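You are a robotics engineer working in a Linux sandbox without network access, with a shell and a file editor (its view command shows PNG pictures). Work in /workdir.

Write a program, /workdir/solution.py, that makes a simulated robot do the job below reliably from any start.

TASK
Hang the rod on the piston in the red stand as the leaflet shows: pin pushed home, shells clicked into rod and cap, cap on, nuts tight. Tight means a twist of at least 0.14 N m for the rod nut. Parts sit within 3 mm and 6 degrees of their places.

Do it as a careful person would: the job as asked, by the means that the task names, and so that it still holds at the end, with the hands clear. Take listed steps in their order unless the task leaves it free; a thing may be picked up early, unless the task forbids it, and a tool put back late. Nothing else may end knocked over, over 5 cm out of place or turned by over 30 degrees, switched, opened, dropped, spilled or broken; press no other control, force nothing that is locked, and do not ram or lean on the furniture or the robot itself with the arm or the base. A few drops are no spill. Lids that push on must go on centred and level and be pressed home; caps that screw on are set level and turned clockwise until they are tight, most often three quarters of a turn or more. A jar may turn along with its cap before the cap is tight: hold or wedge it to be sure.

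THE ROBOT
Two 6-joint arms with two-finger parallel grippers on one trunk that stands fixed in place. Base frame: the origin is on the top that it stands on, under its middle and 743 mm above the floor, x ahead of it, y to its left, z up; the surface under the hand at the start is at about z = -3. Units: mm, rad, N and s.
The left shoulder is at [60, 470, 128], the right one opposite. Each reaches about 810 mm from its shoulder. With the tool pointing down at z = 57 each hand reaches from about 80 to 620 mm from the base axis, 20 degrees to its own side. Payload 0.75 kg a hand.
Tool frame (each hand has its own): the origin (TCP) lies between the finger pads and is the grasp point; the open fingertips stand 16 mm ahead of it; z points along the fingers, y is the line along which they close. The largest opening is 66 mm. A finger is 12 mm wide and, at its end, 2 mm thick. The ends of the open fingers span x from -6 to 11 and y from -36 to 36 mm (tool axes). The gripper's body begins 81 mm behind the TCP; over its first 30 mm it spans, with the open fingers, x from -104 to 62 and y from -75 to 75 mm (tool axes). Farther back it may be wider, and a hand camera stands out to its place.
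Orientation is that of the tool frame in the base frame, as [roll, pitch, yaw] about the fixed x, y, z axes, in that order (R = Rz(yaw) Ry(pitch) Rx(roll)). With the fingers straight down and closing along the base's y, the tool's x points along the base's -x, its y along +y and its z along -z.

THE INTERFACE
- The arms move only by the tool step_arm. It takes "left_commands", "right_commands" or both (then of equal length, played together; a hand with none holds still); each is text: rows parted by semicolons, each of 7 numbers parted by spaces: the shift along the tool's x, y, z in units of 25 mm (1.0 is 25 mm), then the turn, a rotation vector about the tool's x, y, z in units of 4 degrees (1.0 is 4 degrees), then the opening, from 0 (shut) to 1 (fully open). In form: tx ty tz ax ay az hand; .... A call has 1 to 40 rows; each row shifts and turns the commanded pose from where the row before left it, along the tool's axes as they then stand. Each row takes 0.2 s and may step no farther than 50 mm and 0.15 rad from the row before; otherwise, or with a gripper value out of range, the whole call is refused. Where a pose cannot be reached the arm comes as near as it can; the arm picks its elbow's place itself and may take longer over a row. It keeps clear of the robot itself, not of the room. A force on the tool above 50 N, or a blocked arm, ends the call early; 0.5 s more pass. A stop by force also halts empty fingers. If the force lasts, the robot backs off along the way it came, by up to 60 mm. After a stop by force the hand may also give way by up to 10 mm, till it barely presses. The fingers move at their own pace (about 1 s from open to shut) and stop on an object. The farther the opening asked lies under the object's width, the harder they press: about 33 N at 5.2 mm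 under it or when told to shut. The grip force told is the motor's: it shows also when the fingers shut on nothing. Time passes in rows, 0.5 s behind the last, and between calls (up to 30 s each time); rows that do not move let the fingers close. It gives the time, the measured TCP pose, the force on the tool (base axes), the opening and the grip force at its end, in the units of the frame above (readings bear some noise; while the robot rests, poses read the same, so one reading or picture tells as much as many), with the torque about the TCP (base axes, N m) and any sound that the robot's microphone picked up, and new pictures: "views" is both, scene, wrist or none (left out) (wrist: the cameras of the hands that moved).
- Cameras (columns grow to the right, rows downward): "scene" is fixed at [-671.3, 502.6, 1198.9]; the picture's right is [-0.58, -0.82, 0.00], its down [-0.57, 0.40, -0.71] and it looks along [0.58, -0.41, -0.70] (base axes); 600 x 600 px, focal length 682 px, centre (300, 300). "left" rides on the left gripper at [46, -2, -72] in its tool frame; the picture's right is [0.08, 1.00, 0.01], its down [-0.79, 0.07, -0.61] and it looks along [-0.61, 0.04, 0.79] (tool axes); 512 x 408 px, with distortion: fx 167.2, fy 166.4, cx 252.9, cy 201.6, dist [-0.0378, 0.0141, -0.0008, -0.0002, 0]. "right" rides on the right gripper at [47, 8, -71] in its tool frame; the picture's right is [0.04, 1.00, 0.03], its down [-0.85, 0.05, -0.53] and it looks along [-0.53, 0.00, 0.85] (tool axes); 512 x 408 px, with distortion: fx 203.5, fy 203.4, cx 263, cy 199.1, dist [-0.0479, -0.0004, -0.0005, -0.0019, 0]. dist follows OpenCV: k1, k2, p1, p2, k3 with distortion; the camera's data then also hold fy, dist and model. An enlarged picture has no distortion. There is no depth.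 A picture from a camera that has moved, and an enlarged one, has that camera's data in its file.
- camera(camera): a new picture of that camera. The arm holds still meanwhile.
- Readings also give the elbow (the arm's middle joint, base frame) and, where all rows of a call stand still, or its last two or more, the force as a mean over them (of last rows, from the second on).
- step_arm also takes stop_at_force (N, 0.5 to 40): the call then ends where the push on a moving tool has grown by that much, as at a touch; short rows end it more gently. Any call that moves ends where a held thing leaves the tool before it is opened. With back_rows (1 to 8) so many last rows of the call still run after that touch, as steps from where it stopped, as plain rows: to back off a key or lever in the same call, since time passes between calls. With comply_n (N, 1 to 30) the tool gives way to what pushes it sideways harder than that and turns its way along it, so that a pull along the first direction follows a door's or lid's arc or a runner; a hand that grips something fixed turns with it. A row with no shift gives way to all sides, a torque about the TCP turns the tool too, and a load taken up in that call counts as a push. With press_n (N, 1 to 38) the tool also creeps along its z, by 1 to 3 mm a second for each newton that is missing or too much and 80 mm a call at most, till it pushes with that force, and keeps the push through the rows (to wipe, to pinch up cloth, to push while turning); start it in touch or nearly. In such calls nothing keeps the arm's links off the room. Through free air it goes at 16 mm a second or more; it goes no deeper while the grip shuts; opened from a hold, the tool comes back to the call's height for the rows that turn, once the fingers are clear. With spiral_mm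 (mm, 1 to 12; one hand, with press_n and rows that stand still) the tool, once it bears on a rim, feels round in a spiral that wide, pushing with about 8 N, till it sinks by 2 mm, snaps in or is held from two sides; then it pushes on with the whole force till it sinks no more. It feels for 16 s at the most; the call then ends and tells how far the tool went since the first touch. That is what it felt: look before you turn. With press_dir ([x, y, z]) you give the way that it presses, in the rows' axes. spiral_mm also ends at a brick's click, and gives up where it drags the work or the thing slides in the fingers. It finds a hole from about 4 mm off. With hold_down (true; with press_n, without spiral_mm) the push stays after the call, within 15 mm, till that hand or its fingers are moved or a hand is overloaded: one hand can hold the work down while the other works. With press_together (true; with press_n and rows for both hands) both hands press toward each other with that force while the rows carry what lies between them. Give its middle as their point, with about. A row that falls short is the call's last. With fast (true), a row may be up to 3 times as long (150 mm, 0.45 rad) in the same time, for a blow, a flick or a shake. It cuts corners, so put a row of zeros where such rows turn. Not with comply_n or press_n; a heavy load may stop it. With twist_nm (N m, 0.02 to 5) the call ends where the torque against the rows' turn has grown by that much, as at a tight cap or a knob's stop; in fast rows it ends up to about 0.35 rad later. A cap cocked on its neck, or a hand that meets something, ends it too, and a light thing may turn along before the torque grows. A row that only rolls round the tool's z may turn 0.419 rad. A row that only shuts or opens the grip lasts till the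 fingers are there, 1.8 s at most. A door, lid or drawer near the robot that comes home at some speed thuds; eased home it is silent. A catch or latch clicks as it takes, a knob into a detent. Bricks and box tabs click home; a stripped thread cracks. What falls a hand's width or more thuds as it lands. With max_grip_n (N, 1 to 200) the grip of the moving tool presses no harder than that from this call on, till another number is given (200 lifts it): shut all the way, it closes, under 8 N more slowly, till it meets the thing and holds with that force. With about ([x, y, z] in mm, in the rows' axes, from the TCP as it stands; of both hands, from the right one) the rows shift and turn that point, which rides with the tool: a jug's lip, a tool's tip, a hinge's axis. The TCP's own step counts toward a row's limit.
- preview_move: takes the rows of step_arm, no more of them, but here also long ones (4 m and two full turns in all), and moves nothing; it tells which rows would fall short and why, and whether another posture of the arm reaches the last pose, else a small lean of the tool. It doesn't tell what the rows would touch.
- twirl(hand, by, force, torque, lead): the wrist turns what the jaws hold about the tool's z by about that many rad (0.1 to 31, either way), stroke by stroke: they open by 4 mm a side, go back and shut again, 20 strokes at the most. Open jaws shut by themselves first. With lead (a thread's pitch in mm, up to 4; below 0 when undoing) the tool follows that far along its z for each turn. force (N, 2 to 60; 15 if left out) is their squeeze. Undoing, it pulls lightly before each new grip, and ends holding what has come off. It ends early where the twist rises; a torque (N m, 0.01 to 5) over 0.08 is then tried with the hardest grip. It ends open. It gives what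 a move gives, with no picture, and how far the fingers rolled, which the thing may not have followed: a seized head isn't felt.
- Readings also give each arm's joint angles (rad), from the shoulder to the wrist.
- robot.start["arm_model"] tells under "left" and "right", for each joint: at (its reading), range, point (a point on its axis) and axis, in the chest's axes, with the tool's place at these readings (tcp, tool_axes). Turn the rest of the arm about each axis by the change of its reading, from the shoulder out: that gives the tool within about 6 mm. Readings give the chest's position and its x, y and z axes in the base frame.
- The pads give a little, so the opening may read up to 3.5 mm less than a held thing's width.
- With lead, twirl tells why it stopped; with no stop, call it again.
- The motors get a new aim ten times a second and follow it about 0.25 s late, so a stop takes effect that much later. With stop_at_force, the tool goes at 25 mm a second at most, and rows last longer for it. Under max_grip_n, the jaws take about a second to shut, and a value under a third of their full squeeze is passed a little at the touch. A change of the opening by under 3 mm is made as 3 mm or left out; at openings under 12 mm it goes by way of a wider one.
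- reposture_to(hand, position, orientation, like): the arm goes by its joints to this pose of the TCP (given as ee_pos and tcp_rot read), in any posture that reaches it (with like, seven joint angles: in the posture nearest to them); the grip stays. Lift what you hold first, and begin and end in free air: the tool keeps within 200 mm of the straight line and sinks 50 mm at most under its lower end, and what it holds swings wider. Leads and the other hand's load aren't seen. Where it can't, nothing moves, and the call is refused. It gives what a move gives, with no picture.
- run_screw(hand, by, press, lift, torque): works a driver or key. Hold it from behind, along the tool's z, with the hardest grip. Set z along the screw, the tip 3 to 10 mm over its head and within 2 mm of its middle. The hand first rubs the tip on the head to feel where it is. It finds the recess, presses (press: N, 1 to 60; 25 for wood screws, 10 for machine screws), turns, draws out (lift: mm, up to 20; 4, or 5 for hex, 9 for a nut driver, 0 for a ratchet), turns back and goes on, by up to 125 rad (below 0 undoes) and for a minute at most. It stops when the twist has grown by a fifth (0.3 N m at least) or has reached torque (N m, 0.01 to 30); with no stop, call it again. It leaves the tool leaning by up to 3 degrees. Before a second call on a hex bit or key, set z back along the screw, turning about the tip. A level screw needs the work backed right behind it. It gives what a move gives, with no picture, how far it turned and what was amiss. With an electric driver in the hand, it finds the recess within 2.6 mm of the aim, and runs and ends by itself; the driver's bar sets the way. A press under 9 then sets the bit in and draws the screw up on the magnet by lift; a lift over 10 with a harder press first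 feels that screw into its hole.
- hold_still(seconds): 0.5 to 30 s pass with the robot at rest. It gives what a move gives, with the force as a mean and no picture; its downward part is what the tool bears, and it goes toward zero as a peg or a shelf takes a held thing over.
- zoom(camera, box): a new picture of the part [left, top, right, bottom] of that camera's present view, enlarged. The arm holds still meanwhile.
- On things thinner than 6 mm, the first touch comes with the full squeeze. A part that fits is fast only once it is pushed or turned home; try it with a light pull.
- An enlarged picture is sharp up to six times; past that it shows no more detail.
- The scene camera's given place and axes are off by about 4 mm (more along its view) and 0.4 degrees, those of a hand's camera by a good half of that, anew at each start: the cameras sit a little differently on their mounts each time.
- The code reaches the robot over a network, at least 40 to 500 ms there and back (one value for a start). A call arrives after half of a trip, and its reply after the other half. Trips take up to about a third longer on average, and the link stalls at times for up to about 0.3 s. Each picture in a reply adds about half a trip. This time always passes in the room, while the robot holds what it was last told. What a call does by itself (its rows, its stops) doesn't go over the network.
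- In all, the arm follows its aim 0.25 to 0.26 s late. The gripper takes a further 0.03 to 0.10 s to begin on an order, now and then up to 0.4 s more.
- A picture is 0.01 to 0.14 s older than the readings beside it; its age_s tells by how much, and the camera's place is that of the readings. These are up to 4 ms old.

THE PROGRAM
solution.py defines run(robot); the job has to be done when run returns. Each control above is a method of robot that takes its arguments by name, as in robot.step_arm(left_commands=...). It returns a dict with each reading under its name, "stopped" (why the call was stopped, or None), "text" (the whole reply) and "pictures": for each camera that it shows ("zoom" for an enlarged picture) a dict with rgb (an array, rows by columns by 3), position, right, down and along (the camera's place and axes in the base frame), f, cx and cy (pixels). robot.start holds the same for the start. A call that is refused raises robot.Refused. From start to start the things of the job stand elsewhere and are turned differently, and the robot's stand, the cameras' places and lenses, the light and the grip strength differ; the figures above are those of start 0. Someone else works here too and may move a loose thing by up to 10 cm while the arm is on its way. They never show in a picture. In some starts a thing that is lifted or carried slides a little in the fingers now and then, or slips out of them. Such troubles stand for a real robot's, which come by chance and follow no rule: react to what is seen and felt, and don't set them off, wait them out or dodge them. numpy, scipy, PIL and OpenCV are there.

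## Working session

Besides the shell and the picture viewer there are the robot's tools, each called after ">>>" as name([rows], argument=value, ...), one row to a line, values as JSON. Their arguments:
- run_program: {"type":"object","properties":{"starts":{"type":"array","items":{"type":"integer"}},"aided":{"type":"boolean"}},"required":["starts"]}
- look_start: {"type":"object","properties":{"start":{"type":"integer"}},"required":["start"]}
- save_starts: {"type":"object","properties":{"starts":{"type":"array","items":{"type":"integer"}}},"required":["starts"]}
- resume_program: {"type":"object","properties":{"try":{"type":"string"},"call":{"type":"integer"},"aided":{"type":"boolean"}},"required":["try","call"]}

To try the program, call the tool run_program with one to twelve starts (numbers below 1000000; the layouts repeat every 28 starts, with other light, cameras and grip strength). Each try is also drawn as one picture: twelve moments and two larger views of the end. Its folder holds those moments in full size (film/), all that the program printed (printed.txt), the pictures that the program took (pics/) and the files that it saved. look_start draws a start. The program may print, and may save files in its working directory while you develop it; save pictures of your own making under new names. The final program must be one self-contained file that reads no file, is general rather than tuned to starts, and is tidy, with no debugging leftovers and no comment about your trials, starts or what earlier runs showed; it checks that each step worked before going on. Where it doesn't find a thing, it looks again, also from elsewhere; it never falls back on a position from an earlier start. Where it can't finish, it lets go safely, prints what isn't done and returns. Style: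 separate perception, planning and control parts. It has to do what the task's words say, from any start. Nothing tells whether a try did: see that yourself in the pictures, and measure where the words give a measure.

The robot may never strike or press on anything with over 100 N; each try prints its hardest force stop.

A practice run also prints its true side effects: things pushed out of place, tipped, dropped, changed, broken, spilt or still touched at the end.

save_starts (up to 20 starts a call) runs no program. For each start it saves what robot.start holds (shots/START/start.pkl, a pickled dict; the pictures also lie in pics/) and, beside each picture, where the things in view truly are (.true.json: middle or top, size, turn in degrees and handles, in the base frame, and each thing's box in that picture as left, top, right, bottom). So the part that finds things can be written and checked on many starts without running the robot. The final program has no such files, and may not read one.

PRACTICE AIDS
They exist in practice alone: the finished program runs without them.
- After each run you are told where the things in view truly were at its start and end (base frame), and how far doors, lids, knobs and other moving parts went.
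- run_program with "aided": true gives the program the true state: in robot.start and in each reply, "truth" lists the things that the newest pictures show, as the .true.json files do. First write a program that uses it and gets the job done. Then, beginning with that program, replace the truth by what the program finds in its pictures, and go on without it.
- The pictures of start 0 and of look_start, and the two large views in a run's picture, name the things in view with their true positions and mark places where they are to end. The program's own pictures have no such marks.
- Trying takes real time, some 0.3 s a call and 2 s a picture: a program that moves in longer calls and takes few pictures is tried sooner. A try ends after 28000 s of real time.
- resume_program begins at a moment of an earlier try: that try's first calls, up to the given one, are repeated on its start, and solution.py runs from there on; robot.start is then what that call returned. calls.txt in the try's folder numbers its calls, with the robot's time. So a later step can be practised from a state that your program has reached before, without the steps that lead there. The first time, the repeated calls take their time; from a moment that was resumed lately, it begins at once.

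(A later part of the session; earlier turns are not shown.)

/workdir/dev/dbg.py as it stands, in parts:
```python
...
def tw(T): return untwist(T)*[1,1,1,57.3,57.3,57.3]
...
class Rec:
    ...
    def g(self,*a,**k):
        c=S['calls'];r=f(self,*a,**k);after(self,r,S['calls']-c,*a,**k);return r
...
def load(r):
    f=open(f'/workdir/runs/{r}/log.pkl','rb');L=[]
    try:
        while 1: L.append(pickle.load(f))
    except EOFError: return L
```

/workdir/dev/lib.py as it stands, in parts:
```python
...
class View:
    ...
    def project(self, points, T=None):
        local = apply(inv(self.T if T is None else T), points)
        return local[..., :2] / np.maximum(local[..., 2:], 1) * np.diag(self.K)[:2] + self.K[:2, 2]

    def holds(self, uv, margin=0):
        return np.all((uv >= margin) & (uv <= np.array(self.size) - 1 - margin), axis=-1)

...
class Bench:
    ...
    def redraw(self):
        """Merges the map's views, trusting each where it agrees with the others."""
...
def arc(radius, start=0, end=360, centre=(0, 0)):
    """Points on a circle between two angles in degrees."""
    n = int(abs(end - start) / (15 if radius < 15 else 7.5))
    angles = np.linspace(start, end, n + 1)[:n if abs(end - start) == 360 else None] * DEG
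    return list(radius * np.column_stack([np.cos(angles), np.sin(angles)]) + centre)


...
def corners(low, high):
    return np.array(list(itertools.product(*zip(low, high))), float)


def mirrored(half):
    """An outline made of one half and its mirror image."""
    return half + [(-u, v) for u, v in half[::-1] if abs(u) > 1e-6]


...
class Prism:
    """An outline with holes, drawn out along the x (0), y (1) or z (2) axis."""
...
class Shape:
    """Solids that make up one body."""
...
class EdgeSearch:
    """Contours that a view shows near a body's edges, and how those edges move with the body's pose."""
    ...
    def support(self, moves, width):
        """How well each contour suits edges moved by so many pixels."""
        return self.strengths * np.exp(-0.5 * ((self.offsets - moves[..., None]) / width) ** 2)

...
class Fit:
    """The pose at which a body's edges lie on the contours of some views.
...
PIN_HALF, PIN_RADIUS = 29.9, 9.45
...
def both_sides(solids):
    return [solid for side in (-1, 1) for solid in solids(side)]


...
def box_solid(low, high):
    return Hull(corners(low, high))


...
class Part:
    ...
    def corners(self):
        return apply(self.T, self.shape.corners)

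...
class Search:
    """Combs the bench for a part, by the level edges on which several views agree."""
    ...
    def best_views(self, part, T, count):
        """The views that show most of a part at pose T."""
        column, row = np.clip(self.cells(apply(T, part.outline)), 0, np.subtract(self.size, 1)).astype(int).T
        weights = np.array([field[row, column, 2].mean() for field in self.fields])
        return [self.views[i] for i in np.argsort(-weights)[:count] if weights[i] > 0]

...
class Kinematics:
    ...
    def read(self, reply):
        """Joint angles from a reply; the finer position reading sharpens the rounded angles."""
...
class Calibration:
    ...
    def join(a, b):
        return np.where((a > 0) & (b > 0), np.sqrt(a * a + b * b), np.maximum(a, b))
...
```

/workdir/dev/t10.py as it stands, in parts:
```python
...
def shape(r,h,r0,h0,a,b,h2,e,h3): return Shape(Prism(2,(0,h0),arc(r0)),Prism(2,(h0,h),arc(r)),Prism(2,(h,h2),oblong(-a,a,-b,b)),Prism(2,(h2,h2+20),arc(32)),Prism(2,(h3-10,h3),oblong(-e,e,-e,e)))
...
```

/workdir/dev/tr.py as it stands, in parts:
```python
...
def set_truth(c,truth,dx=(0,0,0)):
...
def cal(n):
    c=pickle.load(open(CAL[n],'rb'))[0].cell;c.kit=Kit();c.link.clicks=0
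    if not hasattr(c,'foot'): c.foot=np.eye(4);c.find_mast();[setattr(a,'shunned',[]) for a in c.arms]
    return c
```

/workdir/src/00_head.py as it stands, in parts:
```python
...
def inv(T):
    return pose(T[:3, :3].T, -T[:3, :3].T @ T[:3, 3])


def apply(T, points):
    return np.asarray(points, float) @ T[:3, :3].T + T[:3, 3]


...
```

View /workdir/start0/pics/000_scene.png

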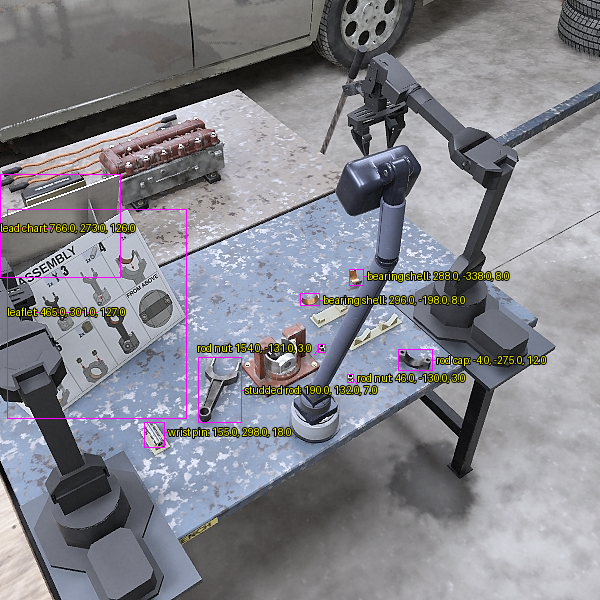

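```bash
cd /workdir && cat dev/e8.py; echo ------; cat dev/tr.py; echo ------; cat dev/t13.py; echo -----; cat dev/sub.py dev/e9.py; ls runs; du -sh runs; df -h . | tail -1
```

```text
from dbg import *
from e7 import st
def run(robot):
    robot=begin(robot);j,name=resume(robot);c=j.cell;j=Job(c);kit=c.kit;k=kit.size
    try:
        nut,rod=kit.nuts[0],kit.rod;nut.solids=nut_solids();nut.resize(k);side=-np.sign(rod.T[1,1]);arm=c.arms[1];g=fitting_grasps(nut)[0]
        play=(0.5,0.5,0.2,0.02,0.02,0.06);scene=apply(nut.T,corners((-35,-35,-55),(35,35,25)))
        def look():
            place=inv(rod.T)@nut.T;place[:2,3]=kit.stud(side)[:2,3]
            v=c.pictures(scene,[arm,c.other(arm)]);f=Fit(rod.shape,v,rod.T,play,1.,pivot=(0,0,0));rod.T=f.T
            nut.T=Fit(nut.shape,f.views,rod.T@place,[1,1,1,.01,.01,.3],.15).T;log('nut',tw(inv(rod.T)@nut.T)/[k,k,k,1,1,1],'rod',tw(inv(kit.bore())@rod.T@(rod.twins[1] if rod.T[:3,0]@kit.bore()[:3,0]<0 else np.eye(4))));Y={t['name']:t['yaw'] for t in S['seen'] if t['centre'][2]>50};log('   REL',Y['rod nut']-Y['studded rod'])
        for x,d in [(2,4.5),(3.5,6.5),(3.5,4.5),(3.5,2.5),(5,3),(2.5,2.5)]:
            g=Grasp(frame(-EZ,EX,d*EZ)@shift([-x,0,-TIP[2]]),13*k,0)
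            arm.set_fingers(25);arm.slide(backed(arm.pose(),14));arm.roll(-1-arm.q[5]);look()
            T=min((nut.T@t for t in nut.twins),key=lambda T:gap(T@g.T,arm.pose())[1])
            j.hands.close_on(arm,nut,T,g);log('VARIANT',x,d,'nut in tool',apply(inv(arm.pose()),nut.T[:3,3])-[0,0,TIP[2]]);hold=inv(arm.pose())@nut.T
            P=arm.pose();w0=arm.width;out=[]
            for n in range(1,20):
                try: arm.send(arm.commands(arm.line(P@shift(x*EX)@turn(2,0.06*n)@shift(-x*EX),20)),rest=4)
                except Failed: break
                r=c.link.readings;out.append('%d/%.1f'%(-100*np.dot(r[arm.hand+'_wrist_torque'],arm.kin.fk(arm.q)[:3,2]),arm.width))
                if arm.width>w0+1.1: break
            log(w0,*out)
            nut.T=arm.pose()@hold@turn(2,0.2)
        arm.set_fingers(25);arm.slide(backed(arm.pose(),24));look()
    except Exception: err()
------
"""truth -> poses (development only)"""
from lib import *
import json,pickle
def truth_pose(t,k,z=None):
    n=t['name'].split()[-1];c=np.array(t['centre']);y=t['yaw']*DEG;f=t['foot_top_z'][0]
    if n=='piston': return pose(rot(2,y+np.pi),[*c[:2],f-12*k])
    if n=='rod': return pose(rot(2,y+np.pi),c)@turn(1,np.pi/2)@shift([0,0,-72*k])
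    if n=='pin': return pose(rot(2,y+np.pi/2),c)
    if n=='cap': return pose(rot(2,y),[*c[:2],t['foot_top_z'][1]])
    if n=='shell' and t['tilt']<45: return pose(rot(2,y),[*c[:2],f+22.8*k])
    if n=='shell': return pose(rot(2,y),c)@turn(1,np.pi/2)@shift([0,0,11.4*k])
    if n=='nut': return pose(rot(2,y),[*c[:2],f])
    if n=='leaflet': return pose(rot(2,y+np.pi/2),[*c[:2],f])@shift([-t['size'][1]/2,0,0])
def all_truth(n):
    out=[]
    for cam in ('scene','left','right'):
        d=json.load(open(f'/workdir/shots/{n}/pics/000_{cam}.true.json'));d=d if isinstance(d,list) else d['things']
        out+=[t for t in d if not any(t['centre']==o['centre'] for o in out)]
    return out
def set_truth(c,truth,dx=(0,0,0)):
    k=[t for t in truth if t['name'].endswith('rod')][0]['size'][2]/171
    kit=c.kit;kit.resize(k);sh=list(kit.shells);nu=list(kit.nuts);c.furniture=[]
    for t in truth:
        n=t['name'].split()[-1]
        if n=='leaflet': p=kit.leaflet;p.resize(t['size'][0]/412)
        elif n=='chart': continue
        else: p=sh.pop(0) if n=='shell' else nu.pop(0) if n=='nut' else getattr(kit,n.replace('piston','stand'))
        p.T=shift(dx)@truth_pose(t,k)
def fake(n):
    class R: start=pickle.load(open(f'/workdir/shots/{n}/start.pkl','rb'))
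    c=Cell(R);set_truth(c,all_truth(n));c.bench.z=c.kit.leaflet.T[2,3]
    if c.kit.stand.T is None: c.kit.stand.T=shift([165,0,c.bench.z])
    return c
import glob
CAL={int(f.split('start')[1].split('/')[0]):f for r in ('014','027','029') for f in sorted(glob.glob(f'/workdir/runs/{r}_start*/ck_cal.pkl'))}
def cal(n):
    c=pickle.load(open(CAL[n],'rb'))[0].cell;c.kit=Kit();c.link.clicks=0
    if not hasattr(c,'foot'): c.foot=np.eye(4);c.find_mast();[setattr(a,'shunned',[]) for a in c.arms]
    return c
------
from dbg import *
import tr
np.set_printoptions(precision=0)
R=[]
wrap_(Search,'candidates',lambda s,r,n,p,*a,**k:R.append((p,r)))
for n in map(int,sys.argv[1:]):
    c=tr.cal(n);c.bench.redraw();tr.set_truth(c,c.truth,c.foot[:3,3]);K=c.kit;kit=c.kit=Kit();t=time.time();R.clear();Scout(c).take_stock();out=[]
    for p,F in R:
        tt=[q.middle() for q in K.loose+K.fixed+[K.leaflet] if q.name==p.name and q.T is not None];m=apply(F[0].T,p.shape.middle)
        d=min([norm(m-x) for x in tt],default=0)
        out.append('%s%d'%(p.name[:2],F[0].score*100)+('(%dmm)'%d if d>8 else '')+('!' if p.T is None else ''))
    print(n,'%.0fs'%(time.time()-t),'k%+.3f'%(kit.size-K.size),*out,flush=True)
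    pickle.dump(kit,open(f'/tmp/kit{n}.pkl','wb'))
-----
def sub(f,a,b,n=1):
    f='/workdir/src/'+f if '/' not in f else f
    import glob;f=glob.glob(f+'*')[0];s=open(f).read();assert s.count(a)>=1,(f,a);assert n==0 or s.count(a)==n,(f,a,s.count(a));open(f,'w').write(s.replace(a,b))
from dbg import *
def run(robot):
    robot=begin(robot);c=S['cell']=Cell(robot)
    try:
        c.calibrate();log('z',c.bench.z,len(c.bench.views),tw(c.foot));c.truth=S['all'];save(Job(c),'cal')
    except Exception: err()
003_start4
004_start4
005_start4
006_start12
006_start4
006_start8
007_start4
008_start4
009_start15
009_start22
010_start26
010_start4
011_start26
011_start4
012_start1
012_start4
012_start9
014_start10
014_start15
014_start4
015_start10
016_start10
017_start10
018_start10
019_start10
020_start10
021_start10
022_start10
023_start10
024_start10
025_start10
026_start10
027_start28
027_start29
027_start30
027_start31
027_start33
027_start35
027_start36
027_start37
027_start39
027_start40
027_start41
027_start42
028_start30
028_start36
028_start37
029_start30
029_start31
029_start36
029_start37
029_start44
029_start45
029_start46
029_start48
029_start49
029_start50
029_start52
029_start55
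2.7G	runs
/dev/vda        252G  4.3G   77G   6% /
```

```bash
cd /workdir && cat dev/dims.py | head -60; cat dev/ov.py; cat dev/t12.py | head -40
```

```text
import sys,re,time;sys.path.insert(0,'/workdir/dev')
from rect import *
from models0 import M
np.set_printoptions(precision=2,suppress=True,linewidth=200)
def draw(v,sh,T,size=1,s=1.3):
    im=cv2.resize((255*(v.rgb/255.)**.7).astype(np.uint8),None,fx=s,fy=s,interpolation=cv2.INTER_CUBIC)
    e=EdgeSearch(v,sh,T,size,np.eye(7)*1e-4)
    if e.count:
        ok=e.support(np.zeros(e.count),np.hypot(.6,.25/e.pixel)).max(1)
        for (u,w),n,o in zip((e.uv+.5)*s-.5,e.normals,ok):
            cv2.line(im,(int((u-2*n[1])*16),int((w+2*n[0])*16)),(int((u+2*n[1])*16),int((w-2*n[0])*16)),(0,255,0) if o>.4 else (255,0,255),1,cv2.LINE_AA,4)
    return im
def guess(name,tr,z):
    n={'stand':'bare piston','rod':'studded rod','pin':'wrist pin'}.get(name,name);t=[t for t in tr if t['name']==n][0];c=np.array(t['centre']);a=t['yaw']*DEG
    k=[t for t in tr if t['name']=='studded rod'][0]['size'][2]/171
    if name=='stand': return pose(rot(2,a+np.pi),[*c[:2],z]),k
    if name=='rod': return pose(rot(2,a+np.pi),[*c[:2],z+11*k])@turn(1,np.pi/2)@shift([0,0,-72*k]),k
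    if name=='pin': return pose(rot(2,a+np.pi/2),[*c[:2],z+22*k]),k
    return pose(rot(2,a),[*c[:2],z+k*{'rod cap':31.3,'bearing shell':22.8,'rod nut':0}[name]]),k
if __name__=='__main__':
  B,C,Z,tr=pickle.load(open(sys.argv[1]+'/geo.pkl','rb'));ims=[]
  for name in sys.argv[2:]:
    V=Z[name]
    for v in V: v.cache={}
    src=M[name];lits=sorted(set(re.findall(r'\d+\.\d+',src)),key=float);T,k=guess(name,tr,B.z)
    p0=np.array([float(l)*(1 if l=='37.5' else k) for l in lits]);p=p0.copy()
    mk=lambda p:eval(re.sub(r'\d+\.\d+',lambda m:repr(float(p[lits.index(m.group())])),src))
    t=time.time();f=Fit(mk(p),V,T,[4,4,4,.02,.02,.03,.01]);print(name,'k',k,'score %.2f'%f.score,f.x,'t %.2f'%(time.time()-t));T=f.T
    sl=np.zeros((len(V),2))
    for width in (6,5,4,3,2.5,2,1.5,1.2,1,1):
        sh=mk(p);dP=[]
        for i in range(len(p)):
            e=mk(p+1e-6*np.eye(len(p))[i]).edges;dP.append((e[:,0]-sh.edges[:,0])/1e-6 if len(e)==len(sh.edges) else 0*sh.edges[:,0])
        dP=np.array(dP);from scipy.spatial import cKDTree;tree=cKDTree(sh.edges[:,0]);n=6+len(p)+2*len(V)
        pr=1/np.r_[[3]*3,[.02]*3,[1.]*len(p),[1.]*2*len(V)]**2;H=np.diag(pr);g=-pr*np.r_[np.zeros(6),p-p0,np.zeros(2*len(V))]
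        if name in('stand','rod nut'): H[2,2]+=1e3;g[2]+=1e3*(B.z-T[2,3])
        for i,v in enumerate(V):
            s=EdgeSearch(v,sh,T,1,np.diag([.5,.5,.5,0,0,0,0]));idx=tree.query(sh.seen(v,T)[0])[1]
            J=np.zeros((s.count,n));J[:,:6]=s.J[:,:6];J[:,6:6+len(p)]=np.einsum('pnj,nj->np',dP[:,idx],s.J[:,:3]);J[:,6+len(p)+2*i:8+len(p)+2*i]=s.normals
            no=np.hypot(.6,.12/s.pixel);su=s.support(s.normals@sl[i],width*no);W=J.T*su.max(1)*s.length/no**2;H+=W@J;g+=W@s.offsets[np.arange(s.count),su.argmax(1)]
        x=np.linalg.solve(H,g);T=T@shift(sh.middle)@twist(x)@shift(-sh.middle);p=p+x[6:6+len(p)];sl=x[6+len(p):].reshape(-1,2)
    sd=np.sqrt(np.diag(np.linalg.inv(H)))[6:]
    print('  ',' '.join('%s>%.2f%s'%(l,x/k,'?' if s>.15 else '') for l,x,s in zip(lits,p,sd)));print('   z',T[2,3]-B.z,'up',T[2,:3]*100,'slide',np.abs(sl).max())
    ims+=[draw(v,mk(p),T)[:533,:666] for v in V[:9 if len(sys.argv)<4 else 3]]
  mont(ims[:9],'view/a.png',3)
import json,pickle,glob,numpy as np
from PIL import Image,ImageDraw
ims=[]
for s in range(28):
    try: d=pickle.load(open(f'shots/{s}/start.pkl','rb'))
    except: continue
    th={}
    for c in ('scene','left','right'):
        for t in json.load(open(f'shots/{s}/pics/000_{c}.true.json'))['things']:
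            th[(t['name'],tuple(t['centre']))]=t
    p=d['pictures']['scene']
    print('==',s,'cam',p['position'],p['f'],'L',d['left_ee_pos'],'R',d['right_ee_pos'],'f',d['pictures']['left']['f'],d['pictures']['right']['f'], d['arm_model']['left']['point'][1])
    for k,t in th.items(): print('   ',t['name'],t['centre'],t['size'],t['yaw'],t['tilt'],t['foot_top_z'],[x for x in t if x not in('name','centre','size','yaw','tilt','foot_top_z','box')])
    im=Image.fromarray(p['rgb']); ImageDraw.Draw(im).text((5,5),str(s),fill=(255,0,0)); ims.append(im)
for k in range(0,len(ims),6):
    W=Image.new('RGB',(1800,1200))
    for i,im in enumerate(ims[k:k+6]): W.paste(im,(600*(i%3),600*(i//3)))
    W.save(f'view/ov{k//6}.png')
from dbg import *
np.set_printoptions(precision=1)
for s in (30,36,37):
  for h,(cal,rows) in pickle.load(open(f'../runs/028_start{s}/cal.pkl','rb')).items():
    kin=cal.kin;B=shift(kin.shoulder)
    D=np.array([tw(inv(kin.fk(q))@T@inv(cal.told_seat)) for q,T,I,_ in rows]);print(s,h,'tool-frame err',D.mean(0),D.std(0))
    for name,w in dict(off=[1,0,0],off_base=[1,1,0],off_seat=[1,0,1],all=[1,1,1]).items():
        m=np.repeat(w,6)*np.r_[[.1]*6,[30]*3,[.1]*3,[30]*3,[.1]*3]
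        def res(x):
            p=x*m;return np.array([untwist(inv(B@twist(p[6:12])@inv(B)@kin.fk(q+p[:6])@twist(p[12:])@cal.told_seat)@T)*[1,1,1,1000,1000,1000] for q,T,I,_ in rows])
        f=least_squares(lambda x:np.r_[(res(x)/[1,1,1,3,3,3]).ravel(),x],np.zeros(18),loss='soft_l1');p=f.x*m;r=np.abs(res(f.x))
        print('  ',name,'med',np.median(norm(r[:,:3])).round(1),np.median(norm(r[:,3:])).round(1),p[:6]*57.3,*([tw(twist(p[6:12]))] if w[1] else []),*([tw(twist(p[12:]))] if w[2] else []))
```

```bash
cd /workdir/dev && cat > t14.py <<'E'
from dbg import *
import tr
np.set_printoptions(precision=1)
for n in (33,41,42,48,55,15,28,29,30,31,35):
    c=tr.cal(n);tr.set_truth(c,c.truth,c.foot[:3,3]);K=c.kit;kit=pickle.load(open(f'/tmp/kit{n}.pkl','rb'))
    t=[t for t in c.truth if t['name']=='leaflet'][0]
    print(n,t['size'],t['foot_top_z'],'k',round(K.leaflet.size,3),round(kit.leaflet.size,3),tw(inv(K.leaflet.T)@kit.leaflet.T), 'kit',round(K.size,3), 'rest-pin',tw(inv(kit.pin_rest.T)@K.pin.T) if kit.pin_rest.T is not None else None)
E
python3 t14.py
```

```text
33 [437.0, 200.0, 276.0] [-2.0, 274.0] k 1.061 0.947 [  5.  -29.9   4.2  -0.2   0.3  -0.5] kit 0.988 rest-pin [-4.3  2.2 21.5  0.3  0.3  0.9]
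41 [451.0, 207.0, 285.0] [-3.0, 282.0] k 1.095 0.987 [  0.8 -24.6   5.   -0.2   0.5  -0.5] kit 1.041 rest-pin [524.7  79.6  13.1  -0.1   1.4 -89.4]
42 [450.0, 206.0, 284.0] [0.0, 284.0] k 1.092 0.988 [  2.9 -28.3   3.   -0.3   0.2  -1.6] kit 1.035 rest-pin [-4.2  2.8 22.6  0.5  0.   1.1]
48 [444.0, 204.0, 281.0] [-6.0, 275.0] k 1.078 0.964 [  3.9 -26.1   4.   -0.1   0.5  -0.5] kit 1.082 rest-pin [527.1  75.5  17.2  -0.1   1.4 -90.6]
55 [407.0, 187.0, 257.0] [-8.0, 249.0] k 0.988 0.983 [  0.9 -46.3   2.7   0.    0.4   0.6] kit 1.006 rest-pin [ 0.2 -0.9 20.8  0.1  0.   0.3]
15 [443.0, 203.0, 280.0] [-1.0, 279.0] k 1.075 0.957 [  0.5 -26.1   4.3  -0.3   0.4  -0.4] kit 1.0 rest-pin [-1.7 -0.8 21.   0.6  0.   0.3]
28 [412.0, 189.0, 260.0] [-3.0, 257.0] k 1.0 0.993 [ 1.9 -4.6  4.2 -0.2  0.3 -0.7] kit 0.971 rest-pin [-2.9  0.3 20.5  0.8  0.2  0.7]
29 [412.0, 189.0, 260.0] [-5.0, 255.0] k 1.0 0.99 [ 1.2 -2.   3.6 -0.5  0.4 -0.3] kit 1.047 rest-pin [-493.4  -86.2   24.1    0.5   -0.1   90.4]
30 [396.0, 182.0, 250.0] [-1.0, 250.0] k 0.961 0.951 [-0.1 -3.5  3.7 -0.2  0.3 -0.6] kit 0.93 rest-pin [-0.9  0.7 22.1  0.8  1.   1.1]
31 [396.0, 182.0, 250.0] [-8.0, 242.0] k 0.961 0.948 [ 3.  -7.9  3.6 -0.3  0.4 -0.3] kit 1.018 rest-pin [   2.8   -3.5   21.3    1.5    2.7 -179. ]
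35 [394.0, 180.0, 249.0] [-10.0, 239.0] k 0.956 0.948 [ 2.5 -1.9  2.7 -0.4  0.2 -0.5] kit 1.018 rest-pin [ 11.1   0.8  21.    4.2  -0.8 178.7]
```

```bash
cd /workdir/dev && cat > t15.py <<'E'
from dbg import *
import tr
def crop(v,pts,s=330):
    uv=v.project(pts);m=(uv.min(0)+uv.max(0))/2;h=np.ptp(uv,axis=0).max()/2+6
    A=np.array([[s/2/h,0,s/2-m[0]*s/2/h],[0,s/2/h,s/2-m[1]*s/2/h]])
    return cv2.warpAffine(v.rgb,A,(s,s),flags=cv2.INTER_CUBIC),A
rows=[]
for n,name in ((28,'tray'),(28,'cradle'),(28,'pin_rest'),):
    c=tr.cal(n);c.bench.redraw();kit=pickle.load(open(f'/tmp/kit{n}.pkl','rb'));s=Search(c.bench,c.bench.views);p=getattr(kit,name)
    V=s.best_views(p,p.T,3)+[v for v in c.bench.views[:6] if v.holds(v.project(p.corners())).all()][:1]
    rows.append(np.hstack([crop(v,p.corners())[0] for v in V]))
cv2.imwrite('../view/a.png',np.vstack(rows)[...,::-1])
E
python3 t15.py
```

```text
(no output)
```

View /workdir/view/a.png

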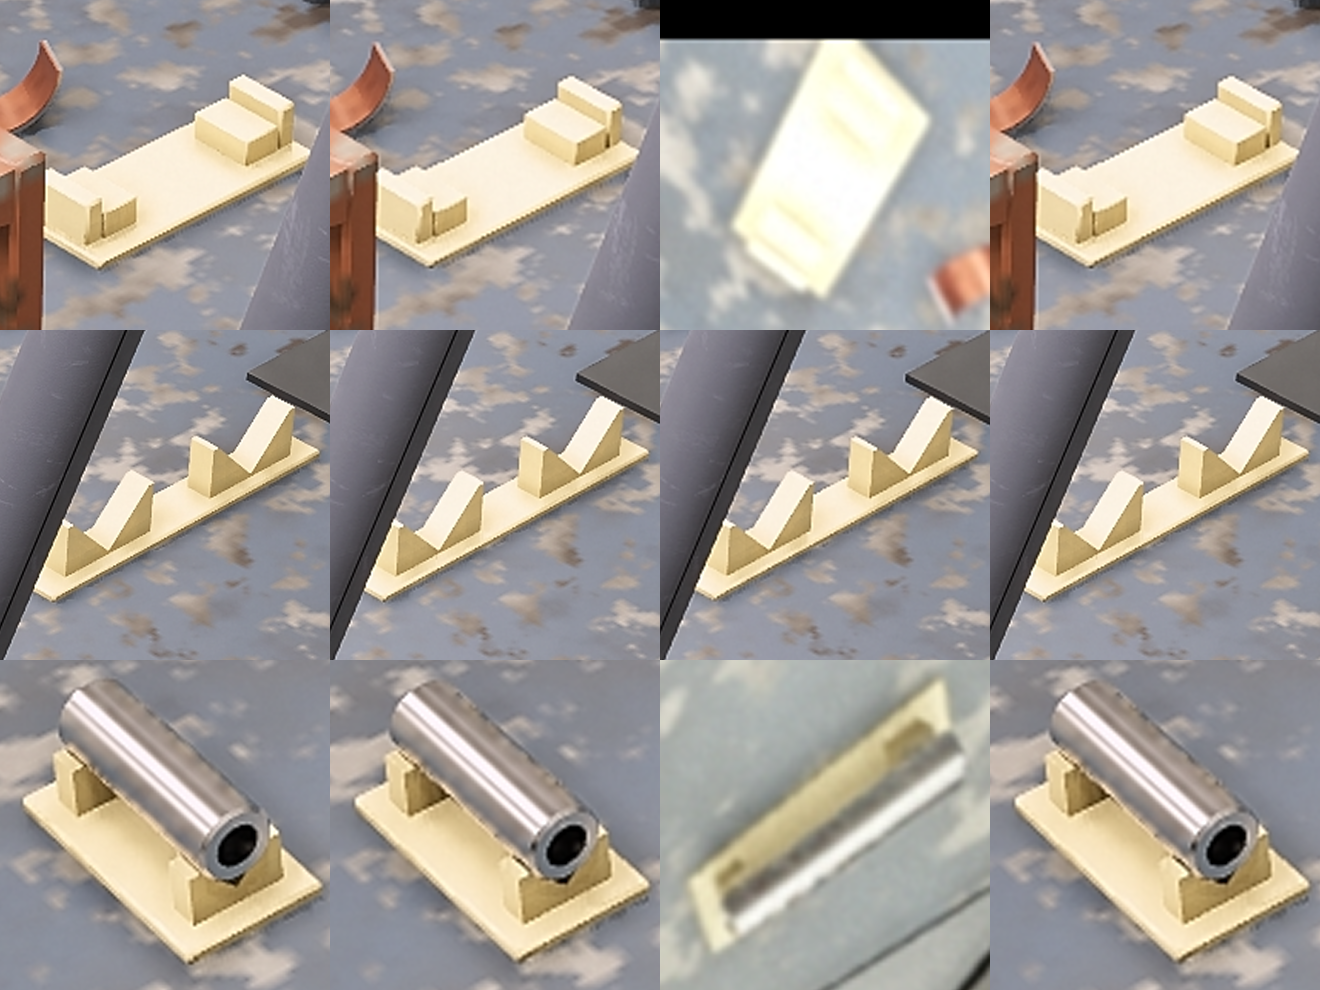

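```bash
cd /workdir/dev && cat > dims2.py <<'E'
from dbg import *
import tr,re
from scipy.spatial import cKDTree
from t15 import crop
M=dict(
tray="[box_solid((-19.01, -48.02, 0), (19.01, 48.02, 3.03))] + both_sides(lambda s: [box_solid((-11.1, 25.0 * s, 3.03), (11.1, 38.0 * s, 10.0)), box_solid((-11.1, 39.0 * s, 3.03), (11.1, 43.5 * s, 16.0))])",
cradle="[box_solid((-10.0, -80.0, 0), (10.0, 80.0, 3.0))] + both_sides(lambda s: [Prism(0, (-5.0, 5.0), np.add(mirrored([(23.0, 3.0), (23.0, 23.1), (19.0,23.1), (0, 4.0)]), (42.0 * s, 0)))])",
pin_rest="[box_solid((-33.5, -17.0, 0), (33.5, 17.0, 3.0)),Prism(0, (-29, 29), arc(PIN_RADIUS,centre=(0,21.5))), Prism(0, (-PIN_HALF, PIN_HALF), arc(847/100,centre=(0,21.5)), arc(53/10,centre=(0,21.5)))] + both_sides(lambda s: [Prism(0,(19.5 * s,25.5*s), mirrored([(11.0,3.0),(11.0,16.0),(8.0,16.0),(0,8.1)]))])")
rows=[]
for name,src in M.items():
    D=[]
    for n in (28,30,31,36,37,39,40,42,46,50):
        c=tr.cal(n);kit=c.kit=pickle.load(open(f'/tmp/kit{n}.pkl','rb'));p=getattr(kit,name)
        if p.T is None: continue
        s=Search(c.bench,c.bench.views);V=s.best_views(p,p.T,6)
        for v in V: v.blockers=v.blockers+[(kit.stand.shape,kit.stand.T)]
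        D.append([V,p.T,kit.size,c.bench.z,n])
    lits=sorted(set(re.findall(r'\d+\.\d+',src)),key=float);p0=np.array([float(l) for l in lits]);p=p0.copy()
    mk=lambda p,k:Shape(*eval(re.sub(r'\d+\.\d+',lambda m:repr(float(p[lits.index(m.group())])),src)),size=k)
    for width in (5,4,3,3,2.5,2,2,1.5,1.2,1):
        sh1=mk(p,1);dP=[]
        for i in range(len(p)):
            e=mk(p+1e-6*np.eye(len(p))[i],1).edges;dP.append((e[:,0]-sh1.edges[:,0])/1e-6 if len(e)==len(sh1.edges) else 0*sh1.edges[:,0])
        dP=np.array(dP);tree=cKDTree(sh1.edges[:,0]);HH=np.eye(len(p))/4;gg=-(p-p0)/4;sc=[]
        for d in D:
            V,T,k,z,_=d;sh=mk(p,k);T=T.copy();T[2,3]=z;f=Fit(sh,V,T,[1,1,.1,.002,.002,.02],.4);d[1]=f.T;sc.append(f.score);m=len(p)
            n=m+6+2*len(V);H=np.diag(1/np.r_[[1e3]*m,3,3,.3,.003,.003,.02,[1.]*2*len(V)]**2);g=np.zeros(n);f.doubt=np.diag([1,1,1,0,0,0,0])
            for i in range(len(V)):
                s=EdgeSearch(f,i)
                if s.count<8: continue
                idx=tree.query(s.points/k)[1];J=np.zeros((s.count,n));J[:,m:m+6]=s.J[:,:6];J[:,:m]=k*np.einsum('pnj,nj->np',dP[:,idx],s.J[:,:3]);J[:,m+6+2*i:m+8+2*i]=s.normals
                no=np.hypot(.6,.12/s.pixel);su=s.support(np.zeros(s.count),width*no);W=J.T*su.max(1)*s.length/no**2;H+=W@J;g+=W@s.offsets[np.arange(s.count),su.argmax(1)]
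            A=H[:m,m:]@np.linalg.inv(H[m:,m:]);HH+=H[:m,:m]-A@H[m:,:m];gg+=g[:m]-A@g[m:]
        p=p+np.linalg.solve(HH,gg)
    print(name,np.array(sc),' '.join('%s>%.2f'%x for x in zip(lits,p)))
    print('   own size',np.array([Fit(mk(p,k),V,T,[1,1,.1,.002,.002,.02,.02],.4).size for V,T,k,z,_ in D]),np.array([d[2] for d in D]))
    ims=[]
    for V,T,k,z,_ in D[:4]:
        f=Fit(mk(p,k),V,T,[1,1,.1,.002,.002,.02],.4);e=f.searches[0];im,A=crop(f.views[e.index],apply(T,f.shape.corners))
        for u,o in zip(e.uv@A[:,:2].T+A[:,2],e.found/np.maximum(e.length,1e-3)): cv2.circle(im,(int(u[0]),int(u[1])),1,(0,200,0) if o>.4 else (255,0,255),-1)
        ims.append(im)
    rows.append(np.hstack(ims))
cv2.imwrite('../view/a.png',np.vstack(rows)[...,::-1])
E
sed -i 's/^rows=\[\]$/if __name__!="__main__": rows=None\nrows=[]/' t15.py; python3 - <<'E'
s=open('/workdir/dev/t15.py').read().split('if __name__')[0];open('/workdir/dev/t15.py','w').write(s)
E
time python3 dims2.py
```

```text
tray [0.37 0.53 0.54 0.35 0.14 0.48 0.41 0.46 0.52 0.47] 3.03>0.12 10.0>10.52 11.1>11.58 16.0>16.19 19.01>19.92 25.0>24.17 38.0>38.03 39.0>38.79 43.5>45.60 48.02>48.18
   own size [1.   1.   1.   1.   0.97 1.   1.01 1.   1.   0.99] [0.97 0.93 1.01 1.   1.04 0.97 1.05 1.03 0.98 1.01]
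cradle [0.48 0.57 0.55 0.56 0.47 0.46 0.45 0.47 0.42 0.5 ] 3.0>0.20 4.0>2.47 5.0>6.05 10.0>12.08 19.0>21.68 23.0>24.69 23.1>24.44 42.0>42.38 80.0>80.00
   own size [1.   1.   1.   1.   1.   1.   1.   1.   1.   0.99] [0.97 0.93 1.01 1.   1.04 0.97 1.05 1.03 0.98 1.01]
pin_rest [0.36 0.41 0.47 0.47 0.42 0.4  0.33 0.39 0.47 0.44] 3.0>0.07 8.0>7.82 8.1>5.60 11.0>10.84 16.0>13.58 17.0>18.12 19.5>19.99 21.5>18.85 25.5>27.75 33.5>34.87
   own size [1.   1.01 1.   0.99 0.99 1.   1.   1.   1.   1.  ] [0.97 0.93 1.01 1.   1.04 0.97 1.05 1.03 0.98 1.01]
real	2m31.935s
user	4m25.048s
sys	0m1.634s
```

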